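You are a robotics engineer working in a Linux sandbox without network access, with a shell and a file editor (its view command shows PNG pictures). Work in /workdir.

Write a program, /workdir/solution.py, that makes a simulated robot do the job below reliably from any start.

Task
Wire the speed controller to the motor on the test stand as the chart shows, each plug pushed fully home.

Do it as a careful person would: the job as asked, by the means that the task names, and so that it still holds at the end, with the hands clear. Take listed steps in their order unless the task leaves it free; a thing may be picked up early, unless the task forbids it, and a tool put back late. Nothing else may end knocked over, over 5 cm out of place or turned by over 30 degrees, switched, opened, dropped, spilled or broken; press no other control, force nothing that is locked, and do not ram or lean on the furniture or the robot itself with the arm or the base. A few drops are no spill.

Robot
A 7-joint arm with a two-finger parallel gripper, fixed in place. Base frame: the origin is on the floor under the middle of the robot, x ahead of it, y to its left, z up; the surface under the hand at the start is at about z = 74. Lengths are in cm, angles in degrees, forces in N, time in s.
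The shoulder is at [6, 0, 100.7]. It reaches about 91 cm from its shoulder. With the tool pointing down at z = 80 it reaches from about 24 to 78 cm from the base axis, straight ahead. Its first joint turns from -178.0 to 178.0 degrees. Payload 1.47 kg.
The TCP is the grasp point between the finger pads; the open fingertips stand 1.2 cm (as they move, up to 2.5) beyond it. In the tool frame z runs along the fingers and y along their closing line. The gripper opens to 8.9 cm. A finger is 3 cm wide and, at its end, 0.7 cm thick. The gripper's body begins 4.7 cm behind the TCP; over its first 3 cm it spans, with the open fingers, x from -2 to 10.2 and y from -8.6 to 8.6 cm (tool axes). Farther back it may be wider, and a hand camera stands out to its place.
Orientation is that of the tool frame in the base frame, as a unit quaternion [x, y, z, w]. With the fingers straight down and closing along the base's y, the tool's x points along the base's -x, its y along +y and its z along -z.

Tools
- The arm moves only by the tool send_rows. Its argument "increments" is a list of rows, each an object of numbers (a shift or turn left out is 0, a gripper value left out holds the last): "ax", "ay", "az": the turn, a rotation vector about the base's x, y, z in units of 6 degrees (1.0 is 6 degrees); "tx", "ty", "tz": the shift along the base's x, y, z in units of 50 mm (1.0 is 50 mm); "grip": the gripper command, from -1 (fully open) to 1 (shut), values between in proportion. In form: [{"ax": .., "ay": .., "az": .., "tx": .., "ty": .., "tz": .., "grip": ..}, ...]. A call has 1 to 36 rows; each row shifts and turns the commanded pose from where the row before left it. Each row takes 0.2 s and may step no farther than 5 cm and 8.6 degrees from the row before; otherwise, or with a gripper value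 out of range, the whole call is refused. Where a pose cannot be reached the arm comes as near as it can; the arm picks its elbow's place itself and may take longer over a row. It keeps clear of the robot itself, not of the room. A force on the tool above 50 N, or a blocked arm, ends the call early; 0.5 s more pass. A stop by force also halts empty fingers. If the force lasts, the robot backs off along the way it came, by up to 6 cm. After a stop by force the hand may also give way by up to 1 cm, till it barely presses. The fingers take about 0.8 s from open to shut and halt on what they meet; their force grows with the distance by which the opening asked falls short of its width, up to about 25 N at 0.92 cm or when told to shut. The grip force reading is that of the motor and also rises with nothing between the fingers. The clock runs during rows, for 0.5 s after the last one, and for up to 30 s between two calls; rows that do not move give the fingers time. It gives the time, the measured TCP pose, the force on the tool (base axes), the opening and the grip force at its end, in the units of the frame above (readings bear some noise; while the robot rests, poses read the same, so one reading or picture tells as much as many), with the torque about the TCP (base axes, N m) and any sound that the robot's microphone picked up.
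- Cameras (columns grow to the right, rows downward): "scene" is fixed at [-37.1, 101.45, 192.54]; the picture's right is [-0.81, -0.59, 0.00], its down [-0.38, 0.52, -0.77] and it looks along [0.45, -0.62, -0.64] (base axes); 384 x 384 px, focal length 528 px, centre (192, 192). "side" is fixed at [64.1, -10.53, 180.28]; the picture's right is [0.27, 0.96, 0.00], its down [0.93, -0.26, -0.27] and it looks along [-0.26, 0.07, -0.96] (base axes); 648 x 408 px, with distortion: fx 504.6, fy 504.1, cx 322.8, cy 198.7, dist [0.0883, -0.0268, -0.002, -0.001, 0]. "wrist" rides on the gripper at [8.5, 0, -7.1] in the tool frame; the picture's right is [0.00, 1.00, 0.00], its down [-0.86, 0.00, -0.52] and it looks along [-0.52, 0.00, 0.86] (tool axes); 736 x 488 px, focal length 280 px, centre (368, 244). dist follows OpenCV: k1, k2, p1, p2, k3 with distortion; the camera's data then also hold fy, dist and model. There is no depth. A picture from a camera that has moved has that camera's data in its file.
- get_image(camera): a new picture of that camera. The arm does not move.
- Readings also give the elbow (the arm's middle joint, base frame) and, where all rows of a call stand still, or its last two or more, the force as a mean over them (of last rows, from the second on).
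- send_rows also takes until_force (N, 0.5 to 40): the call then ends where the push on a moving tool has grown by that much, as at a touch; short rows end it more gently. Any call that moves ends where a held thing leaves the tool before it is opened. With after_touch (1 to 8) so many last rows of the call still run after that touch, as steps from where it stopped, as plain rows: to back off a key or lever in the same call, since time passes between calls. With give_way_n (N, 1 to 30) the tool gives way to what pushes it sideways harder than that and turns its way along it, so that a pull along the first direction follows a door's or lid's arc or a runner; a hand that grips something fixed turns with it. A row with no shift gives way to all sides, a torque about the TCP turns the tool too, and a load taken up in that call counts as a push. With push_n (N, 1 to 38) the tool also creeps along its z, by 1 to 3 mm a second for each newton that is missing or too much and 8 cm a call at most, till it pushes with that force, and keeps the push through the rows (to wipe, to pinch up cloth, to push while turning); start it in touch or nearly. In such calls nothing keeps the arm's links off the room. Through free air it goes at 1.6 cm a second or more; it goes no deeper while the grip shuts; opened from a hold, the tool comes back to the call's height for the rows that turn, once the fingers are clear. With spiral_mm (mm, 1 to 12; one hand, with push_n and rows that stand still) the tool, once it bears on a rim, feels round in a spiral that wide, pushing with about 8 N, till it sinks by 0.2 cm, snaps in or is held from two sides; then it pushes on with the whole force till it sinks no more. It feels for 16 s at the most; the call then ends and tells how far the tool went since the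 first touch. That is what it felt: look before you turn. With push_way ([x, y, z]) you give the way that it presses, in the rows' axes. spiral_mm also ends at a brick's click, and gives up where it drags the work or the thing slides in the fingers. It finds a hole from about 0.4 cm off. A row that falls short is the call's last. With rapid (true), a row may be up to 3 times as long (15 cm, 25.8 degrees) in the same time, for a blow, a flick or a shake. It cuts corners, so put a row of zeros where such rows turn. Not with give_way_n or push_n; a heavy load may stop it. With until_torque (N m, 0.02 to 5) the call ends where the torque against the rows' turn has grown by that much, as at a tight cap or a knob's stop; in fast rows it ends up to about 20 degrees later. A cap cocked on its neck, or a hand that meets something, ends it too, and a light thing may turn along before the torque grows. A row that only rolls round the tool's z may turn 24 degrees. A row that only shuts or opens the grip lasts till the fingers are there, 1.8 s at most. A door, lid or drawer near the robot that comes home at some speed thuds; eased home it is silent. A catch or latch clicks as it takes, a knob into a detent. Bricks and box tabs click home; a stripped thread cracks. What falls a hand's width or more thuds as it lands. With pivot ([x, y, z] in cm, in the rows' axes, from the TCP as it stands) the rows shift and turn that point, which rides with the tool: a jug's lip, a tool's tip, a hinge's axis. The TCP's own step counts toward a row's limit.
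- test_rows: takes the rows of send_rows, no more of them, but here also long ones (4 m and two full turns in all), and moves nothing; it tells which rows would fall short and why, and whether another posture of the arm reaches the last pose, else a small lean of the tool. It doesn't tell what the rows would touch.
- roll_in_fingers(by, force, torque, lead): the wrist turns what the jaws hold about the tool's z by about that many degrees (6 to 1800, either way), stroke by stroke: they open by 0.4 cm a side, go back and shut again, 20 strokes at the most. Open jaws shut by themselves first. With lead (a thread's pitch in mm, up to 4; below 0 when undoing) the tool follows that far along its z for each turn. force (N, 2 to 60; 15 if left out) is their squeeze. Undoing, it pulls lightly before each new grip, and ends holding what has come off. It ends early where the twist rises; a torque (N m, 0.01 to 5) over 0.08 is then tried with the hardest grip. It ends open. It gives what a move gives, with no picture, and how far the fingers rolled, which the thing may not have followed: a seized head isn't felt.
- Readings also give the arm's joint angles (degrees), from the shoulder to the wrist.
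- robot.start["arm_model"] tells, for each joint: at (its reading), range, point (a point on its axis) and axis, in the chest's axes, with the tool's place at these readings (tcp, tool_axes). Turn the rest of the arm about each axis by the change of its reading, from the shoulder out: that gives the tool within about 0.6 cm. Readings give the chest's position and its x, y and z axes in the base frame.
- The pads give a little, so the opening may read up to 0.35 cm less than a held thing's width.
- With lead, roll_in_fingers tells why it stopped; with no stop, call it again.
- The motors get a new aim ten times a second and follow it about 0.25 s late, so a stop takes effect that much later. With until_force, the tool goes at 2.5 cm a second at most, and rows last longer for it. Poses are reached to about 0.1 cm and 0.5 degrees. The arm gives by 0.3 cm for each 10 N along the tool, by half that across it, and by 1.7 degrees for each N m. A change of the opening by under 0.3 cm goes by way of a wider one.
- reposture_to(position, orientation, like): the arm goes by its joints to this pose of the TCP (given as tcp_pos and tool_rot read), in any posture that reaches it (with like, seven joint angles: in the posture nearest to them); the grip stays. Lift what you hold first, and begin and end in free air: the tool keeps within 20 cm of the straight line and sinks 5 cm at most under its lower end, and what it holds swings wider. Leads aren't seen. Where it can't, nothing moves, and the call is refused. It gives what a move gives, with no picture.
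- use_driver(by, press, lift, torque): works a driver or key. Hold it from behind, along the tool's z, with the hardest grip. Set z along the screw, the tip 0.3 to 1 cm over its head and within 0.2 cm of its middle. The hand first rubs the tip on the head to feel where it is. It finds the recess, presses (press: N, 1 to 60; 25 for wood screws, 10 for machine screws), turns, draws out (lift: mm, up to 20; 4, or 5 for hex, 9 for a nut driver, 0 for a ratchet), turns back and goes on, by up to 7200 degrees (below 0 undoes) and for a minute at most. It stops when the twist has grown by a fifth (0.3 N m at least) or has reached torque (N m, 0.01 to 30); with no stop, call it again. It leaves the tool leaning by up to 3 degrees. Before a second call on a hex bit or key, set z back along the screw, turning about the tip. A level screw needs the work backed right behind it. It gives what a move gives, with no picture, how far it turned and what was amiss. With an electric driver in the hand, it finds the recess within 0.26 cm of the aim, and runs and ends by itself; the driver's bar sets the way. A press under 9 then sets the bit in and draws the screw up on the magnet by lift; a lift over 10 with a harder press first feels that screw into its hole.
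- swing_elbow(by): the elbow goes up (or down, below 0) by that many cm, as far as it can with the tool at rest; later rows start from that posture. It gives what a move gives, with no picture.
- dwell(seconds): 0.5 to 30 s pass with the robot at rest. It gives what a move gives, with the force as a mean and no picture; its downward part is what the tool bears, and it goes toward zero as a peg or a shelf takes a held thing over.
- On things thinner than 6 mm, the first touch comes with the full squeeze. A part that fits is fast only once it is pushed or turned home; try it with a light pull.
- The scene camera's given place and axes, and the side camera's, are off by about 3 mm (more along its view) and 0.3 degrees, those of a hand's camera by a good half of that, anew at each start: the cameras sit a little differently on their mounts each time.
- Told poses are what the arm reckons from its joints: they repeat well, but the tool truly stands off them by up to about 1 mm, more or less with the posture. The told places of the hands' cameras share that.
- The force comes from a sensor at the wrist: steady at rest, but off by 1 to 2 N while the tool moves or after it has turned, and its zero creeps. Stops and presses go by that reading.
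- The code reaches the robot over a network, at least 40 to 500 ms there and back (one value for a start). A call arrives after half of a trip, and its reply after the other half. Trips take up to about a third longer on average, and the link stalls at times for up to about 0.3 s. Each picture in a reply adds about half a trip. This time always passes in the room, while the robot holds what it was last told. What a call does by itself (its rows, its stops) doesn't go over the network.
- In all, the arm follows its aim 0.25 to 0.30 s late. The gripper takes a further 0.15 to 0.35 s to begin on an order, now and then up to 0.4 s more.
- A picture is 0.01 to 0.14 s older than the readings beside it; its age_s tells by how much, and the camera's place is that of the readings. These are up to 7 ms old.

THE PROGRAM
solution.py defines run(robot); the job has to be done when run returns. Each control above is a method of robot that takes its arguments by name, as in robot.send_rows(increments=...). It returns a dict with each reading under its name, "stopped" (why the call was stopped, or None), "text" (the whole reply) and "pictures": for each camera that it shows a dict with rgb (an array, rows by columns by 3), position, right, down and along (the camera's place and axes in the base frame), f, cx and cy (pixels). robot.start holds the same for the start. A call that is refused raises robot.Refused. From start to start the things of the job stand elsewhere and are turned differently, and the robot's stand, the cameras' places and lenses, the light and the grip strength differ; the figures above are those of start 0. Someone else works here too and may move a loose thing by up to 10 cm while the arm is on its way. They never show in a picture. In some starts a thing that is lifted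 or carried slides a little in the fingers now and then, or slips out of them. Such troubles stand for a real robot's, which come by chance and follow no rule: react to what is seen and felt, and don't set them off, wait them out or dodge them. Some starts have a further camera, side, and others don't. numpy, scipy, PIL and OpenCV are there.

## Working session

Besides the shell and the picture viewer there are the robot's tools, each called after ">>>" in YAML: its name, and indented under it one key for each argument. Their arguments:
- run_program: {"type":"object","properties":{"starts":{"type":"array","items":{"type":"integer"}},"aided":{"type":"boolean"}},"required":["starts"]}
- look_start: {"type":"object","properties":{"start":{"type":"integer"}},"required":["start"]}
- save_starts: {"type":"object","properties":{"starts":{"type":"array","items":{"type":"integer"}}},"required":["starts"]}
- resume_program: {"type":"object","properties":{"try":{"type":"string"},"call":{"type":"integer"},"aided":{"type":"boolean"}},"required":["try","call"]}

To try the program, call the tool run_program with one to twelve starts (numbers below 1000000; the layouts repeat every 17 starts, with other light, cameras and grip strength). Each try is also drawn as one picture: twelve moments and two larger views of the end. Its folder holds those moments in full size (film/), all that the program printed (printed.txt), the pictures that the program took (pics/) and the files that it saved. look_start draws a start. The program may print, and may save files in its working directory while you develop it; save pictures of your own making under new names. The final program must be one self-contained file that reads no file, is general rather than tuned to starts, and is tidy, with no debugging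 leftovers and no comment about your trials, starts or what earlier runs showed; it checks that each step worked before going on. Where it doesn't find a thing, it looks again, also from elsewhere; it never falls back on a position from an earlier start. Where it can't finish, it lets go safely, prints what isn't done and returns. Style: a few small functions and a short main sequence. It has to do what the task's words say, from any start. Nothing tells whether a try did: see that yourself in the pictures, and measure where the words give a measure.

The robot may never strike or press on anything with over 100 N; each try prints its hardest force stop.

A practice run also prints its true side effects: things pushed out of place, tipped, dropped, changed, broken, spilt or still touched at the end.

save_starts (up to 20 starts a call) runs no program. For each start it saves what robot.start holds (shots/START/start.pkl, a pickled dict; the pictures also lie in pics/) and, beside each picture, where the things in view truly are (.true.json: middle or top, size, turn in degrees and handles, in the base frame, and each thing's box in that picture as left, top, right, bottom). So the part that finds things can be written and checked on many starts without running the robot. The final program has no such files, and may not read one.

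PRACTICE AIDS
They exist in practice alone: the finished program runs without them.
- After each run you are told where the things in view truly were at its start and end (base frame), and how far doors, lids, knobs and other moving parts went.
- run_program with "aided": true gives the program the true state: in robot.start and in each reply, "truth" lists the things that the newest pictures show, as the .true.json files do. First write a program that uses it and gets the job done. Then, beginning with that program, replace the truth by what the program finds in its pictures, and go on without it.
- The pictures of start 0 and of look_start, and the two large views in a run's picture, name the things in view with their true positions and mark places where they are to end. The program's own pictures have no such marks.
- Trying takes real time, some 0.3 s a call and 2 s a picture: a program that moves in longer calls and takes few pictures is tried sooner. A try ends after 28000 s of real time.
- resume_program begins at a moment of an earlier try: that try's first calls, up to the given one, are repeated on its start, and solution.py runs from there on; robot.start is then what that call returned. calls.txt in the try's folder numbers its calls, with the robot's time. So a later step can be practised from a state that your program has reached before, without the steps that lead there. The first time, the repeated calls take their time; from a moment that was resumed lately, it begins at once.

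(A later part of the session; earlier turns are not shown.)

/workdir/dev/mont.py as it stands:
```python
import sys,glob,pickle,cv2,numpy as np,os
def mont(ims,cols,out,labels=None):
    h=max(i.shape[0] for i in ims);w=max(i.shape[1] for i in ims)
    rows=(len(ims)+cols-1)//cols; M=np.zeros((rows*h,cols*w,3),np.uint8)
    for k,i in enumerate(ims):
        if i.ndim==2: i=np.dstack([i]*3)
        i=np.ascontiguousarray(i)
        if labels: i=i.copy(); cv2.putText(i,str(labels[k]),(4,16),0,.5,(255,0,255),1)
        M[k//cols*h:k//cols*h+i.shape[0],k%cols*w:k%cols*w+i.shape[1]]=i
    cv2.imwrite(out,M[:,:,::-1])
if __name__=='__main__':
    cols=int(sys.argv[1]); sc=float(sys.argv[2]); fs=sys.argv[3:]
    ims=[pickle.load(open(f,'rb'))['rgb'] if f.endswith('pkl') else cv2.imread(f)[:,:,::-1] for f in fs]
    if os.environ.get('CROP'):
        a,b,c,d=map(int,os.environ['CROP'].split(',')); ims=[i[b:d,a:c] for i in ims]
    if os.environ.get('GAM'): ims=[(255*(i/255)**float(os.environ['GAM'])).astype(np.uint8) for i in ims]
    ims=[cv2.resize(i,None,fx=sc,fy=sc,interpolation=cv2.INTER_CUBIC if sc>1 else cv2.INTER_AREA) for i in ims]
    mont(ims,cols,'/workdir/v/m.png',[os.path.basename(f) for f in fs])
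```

>>> run_program:
  starts: [2,5,8,11,12,14]
  aided: true

```text
start 2: the program ran to its end; ended at 88 s after 66 calls; force stops 0; side effects: none; picture: runs/004_start2/film.png
truly, at the start (base frame, cm): motor lead middle [42.1, -23.5, 74.4]; bullet plug middle [33.1, -18.1, 74.5], turned -61.0 degrees; bullet plug middle [35.2, -21.8, 74.5], turned -61.0 degrees; motor lead middle [43.1, 18.9, 74.5]; bullet plug middle [32.3, 23.7, 74.5], turned -104.0 degrees; bullet plug middle [31.3, 19.6, 74.5], turned -104.0 degrees; motor lead middle [52.3, -42.8, 74.3]; bullet plug middle [40.6, -40.6, 74.5], turned -90.0 degrees; bullet plug middle [40.5, -44.8, 74.5], turned -90.0 degrees; sensor lead middle [55.3, 33.7, 74.3]; sensor plug middle [44.1, 29.6, 74.5], turned -59.0 degrees; sensor plug middle [46.2, 25.9, 74.5], turned -59.0 degrees; wiring chart middle [75.1, -9.9, 87.3], turned -104.0 degrees
truly, at the end (base frame, cm): motor lead middle [42.1, -23.5, 74.4]; bullet plug middle [33.1, -18.1, 74.5], turned -61.0 degrees; bullet plug middle [35.2, -21.8, 74.5], turned -61.0 degrees; motor lead middle [43.1, 18.9, 74.5]; bullet plug middle [32.3, 23.7, 74.5], turned -104.0 degrees; bullet plug middle [31.3, 19.6, 74.5], turned -104.0 degrees; motor lead middle [52.3, -42.8, 74.3]; bullet plug middle [40.6, -40.6, 74.5], turned -90.0 degrees; bullet plug middle [40.5, -44.8, 74.5], turned -90.0 degrees; sensor lead middle [55.3, 33.7, 74.3]; sensor plug middle [44.1, 29.6, 74.5], turned -59.0 degrees; sensor plug middle [46.2, 25.9, 74.5], turned -59.0 degrees; notepad middle [79.5, 38.5, 74.4], turned -4.0 degrees
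0.001, 0.954, -0.001, 0.301] F [-0.4, 0.0, 0.4] w 8.87 0.1 [-29.4, -47.5, 18.8, 148.4, 29.5, 45.4, 152.7]
cal t 11.2 [37.98, -7.03, 88.42] [0.0, 0.985, 0.0, 0.174] F [-0.4, 0.3, 0.4] w 2.57 0.0 [-29.6, -35.9, 19.7, 168.2, 32.2, 29.7, 142.7]
cal t 14.7 [45.99, 0.99, 91.03] [0.002, 0.991, -0.001, -0.132] F [-0.4, 0.1, -0.2] w 2.57 0.0 [-107.1, -8.1, 106.3, 121.8, 7.6, 71.3, 175.1]
cal t 18.7 [44.36, -6.33, 90.56] [-0.5, 0.866, 0.0, 0.001] F [-0.3, 0.6, 0.3] w 2.57 0.1 [-115.6, 32.0, 111.3, 137.3, -34.5, 60.4, 137.8]
cal t 22.5 [48.27, -6.39, 90.53] [0.867, -0.499, -0.001, 0.004] F [-0.3, 0.2, 0.5] w 2.57 0.1 [-97.6, 40.3, 99.1, 128.3, -44.1, 67.3, 84.9]
cal t 26.5 [44.34, -6.45, 90.56] [-0.499, 0.866, 0.0, 0.002] F [-0.1, 0.1, 0.0] w 2.57 0.0 [-116.6, 31.3, 111.9, 137.6, -33.8, 59.7, 137.2]
far t 33.0 [36.45, -39.09, 96.01] [0.167, 0.982, 0.016, -0.084] F [-0.5, 0.3, 0.0] w 2.57 0.0 [-171.4, -27.3, 109.9, 101.3, 19.7, 77.5, 132.6]
near t 36.6 [38.15, -39.65, 84.26] [0.171, 0.984, -0.007, 0.042] F [-0.5, 0.2, 0.0] w 2.57 0.0 [-170.9, -32.7, 113.8, 119.1, 43.6, 50.8, 117.9]
near t 40.5 [41.55, -40.95, 84.49] [0.168, 0.976, 0.022, -0.139] F [-0.6, 0.0, -0.1] w 2.57 0.0 [-175.3, -75.1, 92.4, 86.8, 60.5, 96.0, 117.5]
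far t 46.1 [28.78, -17.83, 95.95] [0.031, 0.996, 0.005, -0.087] F [-0.6, 0.0, 0.3] w 2.57 0.1 [-118.6, -74.2, 57.5, 138.8, 45.0, 99.5, 97.6]
near t 49.1 [30.43, -17.94, 84.45] [0.032, 0.999, -0.004, 0.044] F [-0.9, 0.7, 0.3] w 2.57 0.0 [-111.8, -77.0, 71.3, 156.9, 72.9, 84.6, 93.3]
near t 52.3 [35.71, -18.31, 84.44] [0.031, 0.976, 0.008, -0.216] F [-0.7, 0.3, 0.0] w 2.57 0.0 [-128.0, -77.5, 84.1, 125.7, 52.8, 95.9, 108.9]
far t 68.4 [27.89, 22.77, 95.98] [-0.104, 0.991, -0.008, -0.087] F [-0.5, 0.3, 0.0] w 2.57 0.1 [-1.8, -29.6, 38.6, 138.2, 21.9, 76.7, -167.7]
near t 71.4 [29.66, 23.17, 84.48] [-0.104, 0.994, 0.003, 0.041] F [-0.4, 0.8, -0.1] w 2.57 0.2 [1.9, -24.2, 47.0, 157.3, 24.1, 38.4, -163.9]
near t 75.3 [34.78, 24.31, 84.38] [-0.102, 0.972, -0.021, -0.212] F [-0.5, 0.5, 0.4] w 2.57 0.0 [-8.6, 14.1, 45.1, 125.1, 0.5, 67.3, -154.7]
far t 80.2 [39.86, 28.89, 95.88] [-0.067, 0.994, -0.006, -0.09] F [-0.5, 0.9, 0.2] w 2.57 0.1 [-8.2, 4.0, 47.2, 113.8, 2.5, 72.2, -149.5]
near t 83.2 [41.33, 29.26, 84.45] [-0.07, 0.996, 0.002, 0.045] F [-0.3, 0.6, -0.3] w 2.57 0.0 [-4.3, 8.3, 44.9, 133.1, -14.3, 37.5, -136.8]
near t 86.4 [46.73, 29.95, 84.41] [-0.064, 0.974, -0.013, -0.216] F [-0.6, 0.7, -0.1] w 2.57 0.1 [0.2, 39.8, 41.0, 91.4, -12.3, 79.5, -144.1]

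start 5: the program ran to its end; ended at 94 s after 66 calls; force stops 0; side effects: none; picture: runs/004_start5/film.png
truly, at the start (base frame, cm): motor lead middle [57.5, -32.9, 74.3]; bullet plug middle [47.2, -26.6, 74.5], turned -111.0 degrees; bullet plug middle [45.7, -30.5, 74.5], turned -111.0 degrees; motor lead middle [56.5, 37.5, 74.3]; bullet plug middle [44.6, 38.4, 74.5], turned -85.0 degrees; bullet plug middle [45.0, 34.3, 74.5], turned -85.0 degrees; motor lead middle [66.8, -39.8, 74.4]; bullet plug middle [56.9, -33.0, 74.6], turned -114.0 degrees; bullet plug middle [55.2, -36.9, 74.5], turned -114.0 degrees; sensor lead middle [63.7, 31.3, 74.3]; sensor plug middle [51.8, 32.2, 74.5], turned -84.0 degrees; sensor plug middle [52.2, 28.0, 74.5], turned -84.0 degrees
truly, at the end (base frame, cm): motor lead middle [57.5, -32.9, 74.3]; bullet plug middle [47.2, -26.6, 74.5], turned -111.0 degrees; bullet plug middle [45.7, -30.5, 74.5], turned -111.0 degrees; motor lead middle [56.5, 37.5, 74.3]; bullet plug middle [44.6, 38.4, 74.5], turned -85.0 degrees; bullet plug middle [45.0, 34.3, 74.5], turned -85.0 degrees; motor lead middle [66.8, -39.8, 74.4]; bullet plug middle [56.9, -33.0, 74.6], turned -114.0 degrees; bullet plug middle [55.2, -36.9, 74.5], turned -114.0 degrees; sensor lead middle [63.7, 31.3, 74.3]; sensor plug middle [51.8, 32.2, 74.5], turned -84.0 degrees; sensor plug middle [52.2, 28.0, 74.5], turned -84.0 degrees; two-way radio middle [98.5, -42.5, 83.2], turned -105.0 degrees
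 107.96] [0.0, 0.954, -0.001, 0.298] F [0.2, -0.3, -0.1] w 8.88 0.0 [75.8, -32.9, -61.7, 123.2, -50.4, 46.1, -143.1]
cal t 14.8 [52.85, -1.93, 88.42] [0.003, 0.984, 0.002, 0.177] F [0.3, 0.0, 0.0] w 2.6 0.0 [81.0, -30.4, -84.4, 139.6, -55.5, 33.6, -142.9]
cal t 18.1 [60.78, 6.15, 91.13] [-0.002, 0.991, 0.001, -0.131] F [0.1, 0.1, 0.0] w 2.6 0.0 [144.6, -48.6, -116.1, 79.9, -36.2, 91.1, -151.7]
cal t 22.2 [59.14, 5.56, 90.6] [0.5, 0.866, -0.003, -0.002] F [-0.8, -0.9, 1.0] w 2.6 0.0 [133.9, -28.4, -119.4, 106.0, -28.0, 62.6, -94.9]
cal t 26.3 [63.04, 5.46, 90.49] [0.865, 0.501, 0.0, 0.0] F [-1.4, -1.6, 1.8] w 2.6 0.1 [147.9, -30.3, -134.1, 96.5, -23.9, 63.4, -39.4]
cal t 30.2 [59.14, 5.47, 90.59] [0.502, 0.865, 0.002, 0.001] F [-0.7, -0.8, 1.1] w 2.6 0.1 [133.2, -28.0, -119.2, 106.7, -27.7, 61.5, -95.0]
far t 38.2 [40.43, 37.09, 96.0] [-0.127, 0.988, -0.01, -0.09] F [0.4, 0.2, -0.4] w 2.6 0.1 [168.8, -30.7, -110.6, 98.0, -21.8, 79.4, -131.7]
near t 42.0 [41.99, 37.79, 84.37] [-0.129, 0.991, 0.004, 0.043] F [0.5, 0.2, -0.5] w 2.6 0.0 [168.8, -34.1, -115.4, 116.3, -44.1, 52.1, -117.7]
near t 45.1 [46.08, 38.77, 84.43] [-0.128, 0.978, -0.021, -0.161] F [0.2, 0.3, -0.2] w 2.6 0.1 [175.3, -75.0, -94.7, 78.7, -58.4, 98.2, -120.8]
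far t 49.0 [47.41, 31.9, 96.01] [-0.043, 0.995, -0.006, -0.087] F [0.3, 0.1, -0.1] w 2.6 0.1 [159.3, -68.5, -79.9, 89.8, -58.8, 103.3, -110.3]
near t 51.9 [49.08, 31.94, 84.4] [-0.042, 0.998, 0.003, 0.043] F [0.2, 0.0, -0.3] w 2.6 0.0 [152.0, -74.9, -87.7, 109.5, -79.7, 85.9, -103.1]
near t 55.5 [54.37, 32.2, 84.44] [-0.042, 0.977, -0.005, -0.211] F [-0.1, 0.1, -0.3] w 2.6 0.0 [175.2, -82.5, -88.2, 59.6, -64.3, 110.0, -125.2]
far t 72.2 [42.77, -26.25, 96.0] [0.025, 0.996, 0.001, -0.086] F [0.4, 0.0, -0.5] w 2.6 0.1 [26.7, 7.5, -62.4, 112.5, 1.3, 72.2, 146.4]
near t 75.6 [44.42, -26.49, 84.43] [0.024, 0.999, 0.0, 0.044] F [-0.2, 0.1, -0.2] w 2.6 0.0 [19.3, 12.8, -55.3, 130.8, 21.1, 39.5, 131.6]
near t 79.5 [49.78, -26.73, 84.44] [0.023, 0.976, 0.004, -0.217] F [0.1, 0.2, -0.2] w 2.6 0.1 [8.0, 44.0, -47.0, 88.7, 17.3, 81.5, 140.9]
far t 85.1 [52.56, -32.65, 96.15] [0.027, 0.996, 0.005, -0.088] F [0.1, 0.0, -0.1] w 2.6 0.1 [1.1, 36.1, -49.2, 79.0, 20.2, 84.5, 135.7]
near t 88.1 [54.16, -32.88, 84.48] [0.025, 0.999, -0.003, 0.045] F [0.1, 0.1, 0.0] w 2.6 0.1 [3.3, 35.1, -45.3, 102.2, 34.6, 52.2, 125.8]
near t 92.1 [59.01, -33.16, 84.62] [0.025, 0.98, 0.006, -0.198] F [0.2, 0.1, -0.2] w 2.6 0.1 [-17.3, 70.1, -39.6, 32.0, 24.1, 103.4, 144.8]

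start 8: the program ran to its end; ended at 92 s after 66 calls; force stops 0; side effects: none; picture: runs/004_start8/film.png
truly, at the start (base frame, cm): motor lead middle [54.1, -30.3, 74.3]; bullet plug middle [42.5, -27.2, 74.5], turned -95.0 degrees; bullet plug middle [42.2, -31.4, 74.5], turned -95.0 degrees; motor lead middle [54.0, 37.6, 74.3]; bullet plug middle [44.7, 45.1, 74.5], turned -119.0 degrees; bullet plug middle [42.7, 41.4, 74.5], turned -119.0 degrees; motor lead middle [43.3, -37.7, 74.3]; bullet plug middle [32.5, -32.7, 74.5], turned -105.0 degrees; bullet plug middle [31.4, -36.7, 74.5], turned -105.0 degrees; sensor lead middle [41.3, 30.5, 74.3]; sensor plug middle [29.3, 30.3, 74.5], turned -79.0 degrees; sensor plug middle [30.2, 26.2, 74.5], turned -79.0 degrees
truly, at the end (base frame, cm): motor lead middle [54.1, -30.3, 74.3]; bullet plug middle [42.5, -27.2, 74.5], turned -95.0 degrees; bullet plug middle [42.2, -31.4, 74.5], turned -95.0 degrees; motor lead middle [54.0, 37.6, 74.3]; bullet plug middle [44.7, 45.1, 74.5], turned -119.0 degrees; bullet plug middle [42.7, 41.4, 74.5], turned -119.0 degrees; motor lead middle [43.3, -37.7, 74.3]; bullet plug middle [32.5, -32.7, 74.5], turned -105.0 degrees; bullet plug middle [31.4, -36.7, 74.5], turned -105.0 degrees; sensor lead middle [41.3, 30.5, 74.3]; sensor plug middle [29.3, 30.3, 74.5], turned -79.0 degrees; sensor plug middle [30.2, 26.2, 74.5], turned -79.0 degrees; notepad middle [79.5, 43.5, 74.4], turned -4.0 degrees
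00057
 t 8.0 [43.99, 2.02, 108.04] [-0.001, 0.954, 0.0, 0.301] F [-0.4, 0.1, 0.5] w 8.9 0.0 [-26.3, -50.6, 23.9, 148.8, 29.7, 46.2, 160.6]
cal t 13.8 [37.8, -2.1, 88.42] [0.0, 0.985, 0.001, 0.175] F [0.0, 0.1, 0.4] w 2.59 0.0 [-24.5, -40.3, 26.4, 169.9, 34.7, 31.0, 151.7]
cal t 18.1 [45.8, 5.88, 90.97] [-0.001, 0.991, -0.003, -0.132] F [0.5, 0.1, 0.0] w 2.59 0.1 [-96.1, -14.3, 99.6, 121.1, 15.0, 72.7, 175.2]
cal t 22.4 [44.1, -1.54, 90.63] [-0.499, 0.866, 0.002, -0.002] F [-1.1, 0.0, -1.1] w 2.59 0.1 [-56.9, -20.0, 52.4, 139.7, 19.5, 54.7, 102.2]
cal t 26.5 [48.06, -1.42, 90.49] [0.866, -0.5, -0.001, -0.002] F [-2.4, 0.5, -2.1] w 2.59 0.1 [-50.3, -7.0, 47.5, 132.9, 6.8, 52.0, 52.7]
cal t 30.5 [44.19, -1.5, 90.57] [-0.501, 0.866, -0.002, -0.001] F [-1.5, 0.3, -0.8] w 2.59 0.0 [-55.5, -19.6, 51.3, 140.0, 18.7, 54.0, 102.8]
far t 37.6 [28.5, -31.02, 96.13] [0.18, 0.98, 0.02, -0.087] F [1.2, -0.2, 0.2] w 2.59 0.0 [-87.4, -10.9, 34.1, 126.4, 0.9, 71.5, 146.2]
near t 41.4 [29.91, -31.82, 84.36] [0.181, 0.983, -0.012, 0.041] F [1.1, -0.2, 0.5] w 2.59 0.1 [-84.8, -5.2, 31.2, 145.8, 8.7, 34.5, 140.2]
near t 44.8 [34.92, -33.57, 84.36] [0.177, 0.96, 0.041, -0.212] F [1.2, -0.4, 0.4] w 2.59 0.1 [-75.7, 25.8, 35.4, 107.9, -22.9, 76.6, 171.4]
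far t 49.2 [38.13, -26.76, 95.91] [0.06, 0.994, 0.007, -0.087] F [0.7, -0.3, 0.7] w 2.59 0.0 [-78.9, -3.2, 40.9, 119.7, -3.1, 71.4, 150.0]
near t 52.3 [39.75, -26.86, 84.42] [0.06, 0.997, -0.003, 0.043] F [0.5, 0.0, 0.4] w 2.59 0.0 [-77.4, 1.7, 38.0, 138.9, 2.7, 35.6, 145.3]
near t 55.5 [45.09, -27.47, 84.48] [0.056, 0.975, 0.013, -0.213] F [0.8, -0.3, -0.1] w 2.59 0.0 [-59.8, 32.2, 35.4, 98.8, -25.8, 80.5, 172.0]
far t 72.1 [25.24, 28.61, 96.0] [-0.191, 0.977, -0.018, -0.09] F [1.2, -0.2, 0.5] w 2.59 0.0 [39.0, -16.7, 12.6, 133.5, 8.9, 72.3, -154.8]
near t 75.1 [26.82, 29.3, 84.4] [-0.198, 0.979, 0.009, 0.045] F [1.3, 0.1, 0.7] w 2.59 0.0 [38.6, -12.3, 17.8, 153.4, 1.5, 34.0, -147.9]
near t 78.4 [31.75, 31.31, 84.4] [-0.19, 0.958, -0.043, -0.211] F [0.3, -0.1, 1.1] w 2.59 0.0 [34.3, 15.4, 11.9, 118.2, 6.9, 69.8, -159.7]
far t 83.1 [40.6, 43.7, 95.99] [-0.166, 0.982, -0.014, -0.089] F [0.3, 0.2, 0.6] w 2.59 0.2 [38.4, 25.4, 14.2, 83.9, -0.4, 80.1, -147.3]
near t 86.3 [42.05, 44.22, 84.46] [-0.167, 0.985, 0.008, 0.045] F [1.0, 0.0, 0.5] w 2.59 0.0 [40.8, 24.6, 12.0, 107.1, -11.1, 44.9, -140.2]
near t 89.9 [47.25, 45.97, 84.4] [-0.166, 0.962, -0.037, -0.212] F [0.3, 0.4, 0.7] w 2.59 0.1 [39.7, 67.6, 14.5, 31.7, -1.8, 103.7, -151.6]

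start 11: the program ran to its end; ended at 103 s after 66 calls; force stops 0; side effects: none; picture: runs/004_start11/film.png
truly, at the start (base frame, cm): motor lead middle [61.6, -47.2, 74.3]; bullet plug middle [50.4, -43.1, 74.5], turned -100.0 degrees; bullet plug middle [49.7, -47.3, 74.6], turned -100.0 degrees; motor lead middle [51.9, 22.6, 74.3]; bullet plug middle [41.7, 28.8, 74.5], turned -111.0 degrees; bullet plug middle [40.2, 24.9, 74.5], turned -111.0 degrees; motor lead middle [46.1, -48.7, 74.3]; bullet plug middle [34.3, -50.7, 74.5], turned -70.0 degrees; bullet plug middle [35.8, -54.6, 74.5], turned -70.0 degrees; sensor lead middle [44.5, 5.8, 74.3]; sensor plug middle [35.1, 5.1, 74.5], turned -110.0 degrees; sensor plug middle [33.7, 1.2, 74.5], turned -110.0 degrees
truly, at the end (base frame, cm): motor lead middle [61.6, -47.2, 74.3]; bullet plug middle [50.4, -43.1, 74.5], turned -100.0 degrees; bullet plug middle [49.7, -47.3, 74.6], turned -100.0 degrees; motor lead middle [51.9, 22.6, 74.3]; bullet plug middle [41.7, 28.8, 74.5], turned -111.0 degrees; bullet plug middle [40.2, 24.9, 74.5], turned -111.0 degrees; motor lead middle [46.1, -48.7, 74.3]; bullet plug middle [34.3, -50.7, 74.5], turned -70.0 degrees; bullet plug middle [35.8, -54.6, 74.5], turned -70.0 degrees; sensor lead middle [44.5, 5.8, 74.3]; sensor plug middle [35.1, 5.1, 74.5], turned -110.0 degrees; sensor plug middle [33.7, 1.2, 74.5], turned -110.0 degrees; notepad middle [84.5, 28.5, 74.4], turned -4.0 degrees
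99999997
 t 8.7 [49.43, -13.17, 107.94] [-0.001, 0.954, 0.0, 0.299] F [1.1, 0.4, -1.1] w 8.88 0.0 [-23.4, -27.9, 2.3, 137.9, 20.9, 38.9, 146.1]
cal t 14.9 [43.16, -17.37, 88.41] [0.001, 0.985, 0.001, 0.174] F [0.8, 0.4, -0.7] w 2.6 0.1 [-25.7, -13.8, -1.2, 152.5, 21.2, 24.8, 135.2]
cal t 19.0 [51.21, -9.32, 91.13] [0.0, 0.991, -0.003, -0.13] F [-0.4, -0.3, 0.3] w 2.6 0.0 [-22.2, 13.4, 13.1, 108.1, -5.9, 73.6, 173.2]
cal t 23.6 [49.56, -16.63, 90.55] [-0.502, 0.865, 0.002, -0.001] F [0.8, -1.8, 1.0] w 2.6 0.0 [-31.7, 3.7, 11.0, 123.3, -0.9, 53.3, 99.5]
cal t 28.1 [53.45, -16.74, 90.54] [0.865, -0.501, 0.0, -0.001] F [1.4, -2.9, 1.8] w 2.6 0.1 [-32.5, 10.3, 13.7, 115.2, -2.8, 54.8, 42.8]
cal t 32.6 [49.56, -16.66, 90.55] [-0.501, 0.865, -0.001, 0.0] F [0.8, -1.8, 1.0] w 2.6 0.1 [-29.3, 3.5, 8.6, 123.6, -0.7, 52.9, 99.5]
far t 39.7 [30.61, -48.5, 95.94] [0.264, 0.96, 0.026, -0.084] F [-1.0, 1.1, -0.5] w 2.6 0.2 [-53.4, 22.2, -9.5, 88.2, -1.5, 78.7, 148.7]
near t 43.3 [31.91, -49.32, 84.49] [0.267, 0.963, -0.011, 0.041] F [-0.2, 1.1, -0.9] w 2.6 0.0 [-58.3, 22.1, -5.1, 110.3, 6.6, 43.8, 143.3]
near t 47.2 [36.55, -52.01, 84.43] [0.258, 0.942, 0.056, -0.208] F [-1.5, 0.5, -0.1] w 2.6 0.0 [-51.2, 57.6, -8.9, 49.3, -3.5, 95.7, 153.5]
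far t 53.4 [46.12, -42.03, 95.86] [0.123, 0.988, 0.012, -0.088] F [-0.6, 0.4, -0.2] w 2.6 0.0 [-40.3, 30.3, -5.6, 75.9, -2.4, 82.7, 149.3]
near t 57.8 [47.84, -42.38, 84.37] [0.123, 0.991, -0.004, 0.045] F [0.0, 0.6, -0.4] w 2.6 0.0 [-42.9, 28.6, -3.9, 100.5, 6.6, 46.9, 143.6]
near t 61.6 [52.17, -43.48, 84.46] [0.123, 0.975, 0.022, -0.183] F [-1.3, 0.2, -0.1] w 2.6 0.1 [-38.0, 72.8, -8.2, 21.0, -1.9, 105.3, 152.3]
far t 68.6 [31.77, 2.26, 95.95] [-0.34, 0.937, -0.029, -0.081] F [0.3, -1.3, 0.7] w 2.6 0.1 [-5.8, -36.3, 13.0, 148.3, 2.0, 75.3, 143.6]
near t 72.1 [33.04, 3.41, 84.38] [-0.343, 0.938, 0.014, 0.038] F [0.6, -1.0, 0.5] w 2.6 0.1 [-2.5, -32.0, 9.8, 168.8, 12.3, 39.5, 136.5]
near t 75.8 [37.04, 6.8, 84.52] [-0.335, 0.917, -0.074, -0.202] F [-0.3, -1.5, 1.0] w 2.6 0.0 [-8.0, 0.4, 26.4, 137.1, -10.0, 66.2, 164.3]
far t 92.8 [37.37, 27.98, 95.94] [-0.074, 0.993, -0.009, -0.088] F [0.3, 0.5, -0.9] w 2.6 0.0 [81.4, -2.6, -41.7, 119.1, 3.5, 71.7, -150.0]
near t 97.2 [39.03, 28.51, 84.45] [-0.077, 0.996, 0.004, 0.043] F [-0.2, 0.2, -0.6] w 2.6 0.0 [80.1, 2.6, -38.4, 138.0, -1.8, 35.7, -145.6]
near t 100.8 [44.28, 29.2, 84.42] [-0.077, 0.973, -0.017, -0.217] F [0.8, 0.8, -1.0] w 2.6 0.0 [61.6, 33.3, -35.3, 97.3, 26.2, 81.4, -172.3]

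start 12: the program ran to its end; ended at 88 s after 66 calls; force stops 0; side effects: none; picture: runs/004_start12/film.png
truly, at the start (base frame, cm): motor lead middle [58.4, -30.1, 74.3]; bullet plug middle [46.4, -28.2, 74.5], turned -82.0 degrees; bullet plug middle [47.0, -32.3, 74.5], turned -82.0 degrees; motor lead middle [66.2, 43.4, 74.3]; bullet plug middle [55.3, 38.3, 74.5], turned -55.0 degrees; bullet plug middle [57.8, 34.9, 74.5], turned -55.0 degrees; motor lead middle [66.9, -47.1, 74.3]; bullet plug middle [55.9, -42.4, 74.5], turned -103.0 degrees; bullet plug middle [55.0, -46.5, 74.5], turned -103.0 degrees; sensor lead middle [72.9, 14.1, 74.3]; sensor plug middle [63.2, 21.0, 74.5], turned -115.0 degrees; sensor plug middle [61.3, 17.2, 74.5], turned -115.0 degrees
truly, at the end (base frame, cm): motor lead middle [58.4, -30.1, 74.3]; bullet plug middle [46.4, -28.2, 74.5], turned -82.0 degrees; bullet plug middle [47.0, -32.3, 74.5], turned -82.0 degrees; motor lead middle [66.2, 43.4, 74.3]; bullet plug middle [55.3, 38.3, 74.5], turned -55.0 degrees; bullet plug middle [57.8, 34.9, 74.5], turned -55.0 degrees; motor lead middle [66.9, -47.1, 74.3]; bullet plug middle [55.9, -42.4, 74.5], turned -103.0 degrees; bullet plug middle [55.0, -46.5, 74.5], turned -103.0 degrees; sensor lead middle [72.9, 14.1, 74.3]; sensor plug middle [63.2, 21.0, 74.5], turned -115.0 degrees; sensor plug middle [61.3, 17.2, 74.5], turned -115.0 degrees; two-way radio middle [98.5, -52.5, 83.2], turned -105.0 degrees
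 -0.001, 0.301] F [-0.1, 0.2, 0.4] w 8.88 0.0 [48.4, -20.5, -54.1, 124.5, -20.6, 33.9, -175.4]
cal t 13.7 [52.95, -12.38, 88.38] [0.0, 0.985, 0.001, 0.174] F [0.2, 0.1, 0.2] w 2.55 0.1 [73.1, -22.5, -90.7, 137.8, -35.8, 26.5, -171.2]
cal t 17.8 [60.97, -4.44, 91.14] [0.001, 0.991, 0.001, -0.131] F [0.0, -0.1, -0.3] w 2.55 0.2 [136.9, -45.8, -120.9, 79.8, -34.8, 90.6, -163.0]
cal t 21.8 [59.33, -5.0, 90.47] [0.499, 0.866, 0.001, -0.001] F [0.3, 0.1, 0.1] w 2.55 0.0 [125.0, -26.7, -122.9, 106.1, -25.3, 61.2, -108.1]
cal t 25.6 [63.31, -4.94, 90.59] [0.866, 0.499, -0.002, -0.004] F [0.2, 0.0, 0.1] w 2.55 0.1 [139.9, -29.9, -137.0, 95.5, -21.9, 63.8, -50.8]
cal t 29.4 [59.33, -5.05, 90.5] [0.499, 0.866, 0.002, 0.002] F [0.2, 0.0, -0.1] w 2.55 0.2 [124.4, -26.5, -122.5, 106.6, -25.5, 60.6, -108.1]
far t 36.1 [50.92, 37.61, 95.94] [-0.067, 0.994, -0.004, -0.086] F [-0.1, -0.1, -0.2] w 2.55 0.1 [175.3, -58.7, -98.6, 71.4, -49.2, 97.7, -122.0]
near t 39.0 [52.56, 37.87, 84.46] [-0.067, 0.997, 0.003, 0.041] F [-0.1, 0.3, 0.1] w 2.55 0.1 [167.4, -61.5, -103.9, 94.0, -66.1, 74.1, -112.3]
near t 41.8 [54.76, 38.19, 84.43] [-0.07, 0.996, -0.005, -0.062] F [0.0, 0.0, -0.1] w 2.55 0.0 [175.2, -77.4, -92.5, 72.6, -71.2, 95.0, -120.0]
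far t 46.9 [58.91, 21.88, 96.03] [0.083, 0.993, 0.01, -0.086] F [0.1, 0.1, -0.3] w 2.55 0.0 [154.4, -68.1, -84.6, 75.0, -60.8, 104.7, -116.2]
near t 50.5 [60.56, 21.41, 84.38] [0.087, 0.995, -0.005, 0.042] F [0.1, 0.0, 0.1] w 2.55 0.1 [145.5, -72.7, -92.4, 97.1, -77.9, 84.2, -107.9]
near t 53.5 [65.05, 20.61, 84.5] [0.085, 0.979, 0.017, -0.183] F [0.3, 0.0, -0.2] w 2.55 0.0 [174.6, -79.2, -97.6, 38.4, -62.3, 109.0, -134.3]
far t 69.5 [42.01, -27.73, 96.04] [0.042, 0.995, 0.002, -0.086] F [0.1, 0.0, 0.1] w 2.55 0.0 [14.7, 6.4, -51.8, 112.1, -0.4, 72.2, 147.7]
near t 72.5 [43.71, -27.96, 84.43] [0.041, 0.998, -0.001, 0.042] F [0.1, -0.1, 0.0] w 2.55 0.1 [9.7, 11.5, -47.5, 130.2, 17.7, 39.2, 134.3]
near t 76.3 [49.01, -28.57, 84.43] [0.044, 0.976, 0.01, -0.214] F [0.1, 0.2, 0.1] w 2.55 0.0 [2.0, 42.1, -41.8, 88.1, 14.2, 80.9, 143.2]
far t 80.7 [51.52, -41.6, 95.95] [0.089, 0.992, 0.009, -0.088] F [0.2, -0.1, -0.2] w 2.55 0.0 [-18.2, 46.2, -41.7, 59.1, 22.0, 91.5, 137.2]
near t 83.7 [53.26, -41.89, 84.39] [0.091, 0.995, -0.005, 0.042] F [0.3, -0.1, 0.0] w 2.55 0.1 [-13.5, 41.9, -38.0, 88.0, 32.6, 56.8, 129.4]
near t 86.7 [56.64, -42.47, 84.4] [0.089, 0.988, 0.011, -0.128] F [0.0, 0.0, 0.0] w 2.55 0.0 [-30.8, 73.4, -34.2, 23.0, 24.5, 99.6, 146.3]

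start 14: the program ran to its end; ended at 90 s after 66 calls; force stops 0; side effects: none; picture: runs/004_start14/film.png
truly, at the start (base frame, cm): motor lead middle [49.9, -37.3, 74.3]; bullet plug middle [39.5, -31.2, 74.5], turned -110.0 degrees; bullet plug middle [38.1, -35.2, 74.5], turned -110.0 degrees; motor lead middle [47.1, 24.8, 74.3]; bullet plug middle [37.5, 28.4, 74.5], turned -126.0 degrees; bullet plug middle [35.0, 25.1, 74.5], turned -126.0 degrees; motor lead middle [50.9, -51.4, 74.3]; bullet plug middle [42.7, -42.7, 74.5], turned -126.0 degrees; bullet plug middle [40.2, -46.1, 74.5], turned -126.0 degrees; sensor lead middle [56.4, 20.6, 74.3]; sensor plug middle [44.6, 22.2, 74.5], turned -87.0 degrees; sensor plug middle [44.8, 18.0, 74.5], turned -87.0 degrees
truly, at the end (base frame, cm): motor lead middle [49.9, -37.3, 74.3]; bullet plug middle [39.5, -31.2, 74.5], turned -110.0 degrees; bullet plug middle [38.1, -35.2, 74.5], turned -110.0 degrees; motor lead middle [47.1, 24.8, 74.3]; bullet plug middle [37.5, 28.4, 74.5], turned -126.0 degrees; bullet plug middle [35.0, 25.1, 74.5], turned -126.0 degrees; motor lead middle [50.9, -51.4, 74.3]; bullet plug middle [42.7, -42.7, 74.5], turned -126.0 degrees; bullet plug middle [40.2, -46.1, 74.5], turned -126.0 degrees; sensor lead middle [56.4, 20.6, 74.3]; sensor plug middle [44.6, 22.2, 74.5], turned -87.0 degrees; sensor plug middle [44.8, 18.0, 74.5], turned -87.0 degrees; wiring chart middle [74.0, -17.0, 87.3], turned -87.0 degrees; two-way radio middle [83.5, -52.5, 83.2], turned -105.0 degrees
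-0.001, 0.954, -0.001, 0.3] F [0.0, 0.3, -0.1] w 8.89 0.1 [42.7, -61.7, -41.3, 144.5, -49.1, 57.4, -155.9]
cal t 12.4 [37.99, -12.11, 88.39] [0.001, 0.985, 0.001, 0.175] F [-0.1, -0.1, -0.1] w 2.61 0.0 [34.5, -59.7, -65.2, 160.8, -63.8, 49.8, -160.6]
cal t 15.9 [46.11, -4.2, 91.11] [0.0, 0.991, 0.0, -0.131] F [-0.3, 0.1, -0.6] w 2.61 0.0 [95.2, -31.7, -90.5, 119.6, -29.9, 79.1, -160.3]
cal t 19.9 [44.33, -4.64, 90.54] [0.501, 0.865, 0.001, 0.002] F [0.4, -0.7, -1.0] w 2.61 0.0 [59.4, -25.9, -62.9, 138.8, -27.7, 56.7, -104.9]
cal t 23.9 [48.3, -4.69, 90.48] [0.866, 0.5, -0.002, -0.002] F [1.0, -1.6, -1.7] w 2.61 0.0 [55.9, -7.7, -61.1, 131.7, -8.4, 52.5, -59.8]
cal t 28.0 [44.31, -4.71, 90.59] [0.499, 0.866, 0.0, -0.001] F [0.5, -0.7, -0.9] w 2.61 0.1 [59.9, -26.1, -63.3, 138.5, -27.7, 57.2, -105.1]
far t 34.4 [33.2, 27.5, 96.06] [-0.102, 0.991, -0.009, -0.088] F [-0.5, 0.1, -0.2] w 2.61 0.0 [92.8, -12.8, -47.3, 126.0, -3.8, 71.1, -143.4]
near t 37.5 [34.8, 27.85, 84.38] [-0.107, 0.993, 0.007, 0.044] F [0.1, 0.5, 0.1] w 2.61 0.1 [89.7, -5.8, -45.2, 145.2, -11.7, 34.9, -138.4]
near t 40.9 [40.06, 28.9, 84.43] [-0.103, 0.97, -0.027, -0.217] F [-0.3, 0.3, -0.3] w 2.61 0.1 [73.7, 29.6, -44.1, 106.3, 27.3, 79.3, -174.7]
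far t 45.4 [40.2, 22.22, 96.01] [0.002, 0.996, 0.001, -0.089] F [-0.4, 0.2, -0.6] w 2.61 0.0 [83.6, -7.2, -51.5, 121.8, 0.0, 71.3, -147.0]
near t 48.7 [41.87, 22.17, 84.39] [-0.001, 0.999, -0.001, 0.044] F [-0.1, 0.3, -0.4] w 2.61 0.0 [81.4, -0.4, -48.8, 140.9, -5.3, 35.3, -143.3]
near t 52.1 [47.23, 22.23, 84.39] [0.002, 0.976, 0.001, -0.216] F [-0.5, 0.2, -0.4] w 2.61 0.1 [59.7, 33.4, -43.5, 101.0, 29.5, 81.4, -175.1]
far t 69.1 [35.21, -30.07, 96.05] [0.114, 0.99, 0.01, -0.087] F [-0.6, 0.2, 0.0] w 2.61 0.0 [-31.3, -2.4, -11.7, 119.4, -5.7, 71.7, 152.5]
near t 73.0 [36.73, -30.64, 84.35] [0.112, 0.993, -0.006, 0.044] F [-0.4, 0.5, 0.0] w 2.61 0.0 [-32.2, 1.9, -13.6, 138.6, 5.3, 35.4, 142.9]
near t 76.2 [42.11, -31.82, 84.39] [0.111, 0.97, 0.025, -0.214] F [-0.5, 0.3, 0.1] w 2.61 0.1 [-26.5, 28.6, -12.2, 98.7, -4.7, 75.9, 156.8]
far t 81.4 [38.62, -41.24, 95.92] [0.166, 0.982, 0.014, -0.088] F [-0.7, 0.5, -0.1] w 2.61 0.0 [-33.8, 18.9, -18.4, 93.7, 0.4, 76.8, 147.4]
near t 84.5 [39.99, -41.77, 84.44] [0.168, 0.985, -0.005, 0.042] F [-0.4, 0.6, -0.3] w 2.61 0.1 [-36.3, 19.8, -16.4, 114.6, 12.1, 42.9, 139.2]
near t 87.8 [45.26, -43.58, 84.35] [0.164, 0.963, 0.036, -0.211] F [-0.4, 0.6, 0.0] w 2.61 0.0 [-35.1, 52.2, -15.8, 60.1, 1.1, 90.8, 151.8]
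```

```bash
cd /workdir; ls -ld --time-style=full-iso runs/*; for d in $(ls -d runs/*|tail -6|head -2); do cat $d/printed.txt; done; grep -h -e STOP -e stand runs/00[4-9]*/printed.txt
```

```text
drwxr-xr-x 4 agent agent 4096 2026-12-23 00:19:43.406329302 +0000 runs/002_start0
drwxr-xr-x 4 agent agent 4096 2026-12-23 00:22:54.414336283 +0000 runs/003_start0
drwxr-xr-x 4 agent agent 4096 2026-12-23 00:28:36.802348797 +0000 runs/004_start11
drwxr-xr-x 4 agent agent 4096 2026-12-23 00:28:52.358349366 +0000 runs/004_start12
drwxr-xr-x 4 agent agent 4096 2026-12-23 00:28:57.290349546 +0000 runs/004_start14
drwxr-xr-x 4 agent agent 4096 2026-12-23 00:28:25.238348374 +0000 runs/004_start2
drwxr-xr-x 4 agent agent 4096 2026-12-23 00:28:35.094348735 +0000 runs/004_start5
drwxr-xr-x 4 agent agent 4096 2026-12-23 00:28:29.742348539 +0000 runs/004_start8
stand 51.50000000000001 -13.299999999999997
 t 8.7 [49.43, -13.17, 107.94] [-0.001, 0.954, 0.0, 0.299] F [1.1, 0.4, -1.1] w 8.88 0.0 [-23.4, -27.9, 2.3, 137.9, 20.9, 38.9, 146.1]
cal t 14.9 [43.16, -17.37, 88.41] [0.001, 0.985, 0.001, 0.174] F [0.8, 0.4, -0.7] w 2.6 0.1 [-25.7, -13.8, -1.2, 152.5, 21.2, 24.8, 135.2]
cal t 19.0 [51.21, -9.32, 91.13] [0.0, 0.991, -0.003, -0.13] F [-0.4, -0.3, 0.3] w 2.6 0.0 [-22.2, 13.4, 13.1, 108.1, -5.9, 73.6, 173.2]
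cal t 23.6 [49.56, -16.63, 90.55] [-0.502, 0.865, 0.002, -0.001] F [0.8, -1.8, 1.0] w 2.6 0.0 [-31.7, 3.7, 11.0, 123.3, -0.9, 53.3, 99.5]
cal t 28.1 [53.45, -16.74, 90.54] [0.865, -0.501, 0.0, -0.001] F [1.4, -2.9, 1.8] w 2.6 0.1 [-32.5, 10.3, 13.7, 115.2, -2.8, 54.8, 42.8]
cal t 32.6 [49.56, -16.66, 90.55] [-0.501, 0.865, -0.001, 0.0] F [0.8, -1.8, 1.0] w 2.6 0.1 [-29.3, 3.5, 8.6, 123.6, -0.7, 52.9, 99.5]
far t 39.7 [30.61, -48.5, 95.94] [0.264, 0.96, 0.026, -0.084] F [-1.0, 1.1, -0.5] w 2.6 0.2 [-53.4, 22.2, -9.5, 88.2, -1.5, 78.7, 148.7]
near t 43.3 [31.91, -49.32, 84.49] [0.267, 0.963, -0.011, 0.041] F [-0.2, 1.1, -0.9] w 2.6 0.0 [-58.3, 22.1, -5.1, 110.3, 6.6, 43.8, 143.3]
near t 47.2 [36.55, -52.01, 84.43] [0.258, 0.942, 0.056, -0.208] F [-1.5, 0.5, -0.1] w 2.6 0.0 [-51.2, 57.6, -8.9, 49.3, -3.5, 95.7, 153.5]
far t 53.4 [46.12, -42.03, 95.86] [0.123, 0.988, 0.012, -0.088] F [-0.6, 0.4, -0.2] w 2.6 0.0 [-40.3, 30.3, -5.6, 75.9, -2.4, 82.7, 149.3]
near t 57.8 [47.84, -42.38, 84.37] [0.123, 0.991, -0.004, 0.045] F [0.0, 0.6, -0.4] w 2.6 0.0 [-42.9, 28.6, -3.9, 100.5, 6.6, 46.9, 143.6]
near t 61.6 [52.17, -43.48, 84.46] [0.123, 0.975, 0.022, -0.183] F [-1.3, 0.2, -0.1] w 2.6 0.1 [-38.0, 72.8, -8.2, 21.0, -1.9, 105.3, 152.3]
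far t 68.6 [31.77, 2.26, 95.95] [-0.34, 0.937, -0.029, -0.081] F [0.3, -1.3, 0.7] w 2.6 0.1 [-5.8, -36.3, 13.0, 148.3, 2.0, 75.3, 143.6]
near t 72.1 [33.04, 3.41, 84.38] [-0.343, 0.938, 0.014, 0.038] F [0.6, -1.0, 0.5] w 2.6 0.1 [-2.5, -32.0, 9.8, 168.8, 12.3, 39.5, 136.5]
near t 75.8 [37.04, 6.8, 84.52] [-0.335, 0.917, -0.074, -0.202] F [-0.3, -1.5, 1.0] w 2.6 0.0 [-8.0, 0.4, 26.4, 137.1, -10.0, 66.2, 164.3]
far t 92.8 [37.37, 27.98, 95.94] [-0.074, 0.993, -0.009, -0.088] F [0.3, 0.5, -0.9] w 2.6 0.0 [81.4, -2.6, -41.7, 119.1, 3.5, 71.7, -150.0]
near t 97.2 [39.03, 28.51, 84.45] [-0.077, 0.996, 0.004, 0.043] F [-0.2, 0.2, -0.6] w 2.6 0.0 [80.1, 2.6, -38.4, 138.0, -1.8, 35.7, -145.6]
near t 100.8 [44.28, 29.2, 84.42] [-0.077, 0.973, -0.017, -0.217] F [0.8, 0.8, -1.0] w 2.6 0.0 [61.6, 33.3, -35.3, 97.3, 26.2, 81.4, -172.3]
stand 61.300000000000004 -8.399999999999999
 t 8.4 [59.32, -8.56, 107.91] [0.0, 0.954, -0.001, 0.301] F [-0.1, 0.2, 0.4] w 8.88 0.0 [48.4, -20.5, -54.1, 124.5, -20.6, 33.9, -175.4]
cal t 13.7 [52.95, -12.38, 88.38] [0.0, 0.985, 0.001, 0.174] F [0.2, 0.1, 0.2] w 2.55 0.1 [73.1, -22.5, -90.7, 137.8, -35.8, 26.5, -171.2]
cal t 17.8 [60.97, -4.44, 91.14] [0.001, 0.991, 0.001, -0.131] F [0.0, -0.1, -0.3] w 2.55 0.2 [136.9, -45.8, -120.9, 79.8, -34.8, 90.6, -163.0]
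cal t 21.8 [59.33, -5.0, 90.47] [0.499, 0.866, 0.001, -0.001] F [0.3, 0.1, 0.1] w 2.55 0.0 [125.0, -26.7, -122.9, 106.1, -25.3, 61.2, -108.1]
cal t 25.6 [63.31, -4.94, 90.59] [0.866, 0.499, -0.002, -0.004] F [0.2, 0.0, 0.1] w 2.55 0.1 [139.9, -29.9, -137.0, 95.5, -21.9, 63.8, -50.8]
cal t 29.4 [59.33, -5.05, 90.5] [0.499, 0.866, 0.002, 0.002] F [0.2, 0.0, -0.1] w 2.55 0.2 [124.4, -26.5, -122.5, 106.6, -25.5, 60.6, -108.1]
far t 36.1 [50.92, 37.61, 95.94] [-0.067, 0.994, -0.004, -0.086] F [-0.1, -0.1, -0.2] w 2.55 0.1 [175.3, -58.7, -98.6, 71.4, -49.2, 97.7, -122.0]
near t 39.0 [52.56, 37.87, 84.46] [-0.067, 0.997, 0.003, 0.041] F [-0.1, 0.3, 0.1] w 2.55 0.1 [167.4, -61.5, -103.9, 94.0, -66.1, 74.1, -112.3]
near t 41.8 [54.76, 38.19, 84.43] [-0.07, 0.996, -0.005, -0.062] F [0.0, 0.0, -0.1] w 2.55 0.0 [175.2, -77.4, -92.5, 72.6, -71.2, 95.0, -120.0]
far t 46.9 [58.91, 21.88, 96.03] [0.083, 0.993, 0.01, -0.086] F [0.1, 0.1, -0.3] w 2.55 0.0 [154.4, -68.1, -84.6, 75.0, -60.8, 104.7, -116.2]
near t 50.5 [60.56, 21.41, 84.38] [0.087, 0.995, -0.005, 0.042] F [0.1, 0.0, 0.1] w 2.55 0.1 [145.5, -72.7, -92.4, 97.1, -77.9, 84.2, -107.9]
near t 53.5 [65.05, 20.61, 84.5] [0.085, 0.979, 0.017, -0.183] F [0.3, 0.0, -0.2] w 2.55 0.0 [174.6, -79.2, -97.6, 38.4, -62.3, 109.0, -134.3]
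far t 69.5 [42.01, -27.73, 96.04] [0.042, 0.995, 0.002, -0.086] F [0.1, 0.0, 0.1] w 2.55 0.0 [14.7, 6.4, -51.8, 112.1, -0.4, 72.2, 147.7]
near t 72.5 [43.71, -27.96, 84.43] [0.041, 0.998, -0.001, 0.042] F [0.1, -0.1, 0.0] w 2.55 0.1 [9.7, 11.5, -47.5, 130.2, 17.7, 39.2, 134.3]
near t 76.3 [49.01, -28.57, 84.43] [0.044, 0.976, 0.01, -0.214] F [0.1, 0.2, 0.1] w 2.55 0.0 [2.0, 42.1, -41.8, 88.1, 14.2, 80.9, 143.2]
far t 80.7 [51.52, -41.6, 95.95] [0.089, 0.992, 0.009, -0.088] F [0.2, -0.1, -0.2] w 2.55 0.0 [-18.2, 46.2, -41.7, 59.1, 22.0, 91.5, 137.2]
near t 83.7 [53.26, -41.89, 84.39] [0.091, 0.995, -0.005, 0.042] F [0.3, -0.1, 0.0] w 2.55 0.1 [-13.5, 41.9, -38.0, 88.0, 32.6, 56.8, 129.4]
near t 86.7 [56.64, -42.47, 84.4] [0.089, 0.988, 0.011, -0.128] F [0.0, 0.0, 0.0] w 2.55 0.0 [-30.8, 73.4, -34.2, 23.0, 24.5, 99.6, 146.3]
stand 51.50000000000001 -13.299999999999997
stand 61.300000000000004 -8.399999999999999
stand 46.300000000000004 -8.099999999999994
stand 46.300000000000004 -3.0
stand 61.1 2.1000000000000014
stand 46.1 1.9000000000000057
```

```bash
cd /workdir; python3 dev/mont.py 3 .85 runs/004*/p001*.pkl runs/004_start{2,14}/p00{2,3,5}*; cp v/m.png v/m1.png; CROP=318,184,418,304 python3 dev/mont.py 8 2.4 runs/004*/p*near.pkl
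```

```text
(no output)
```

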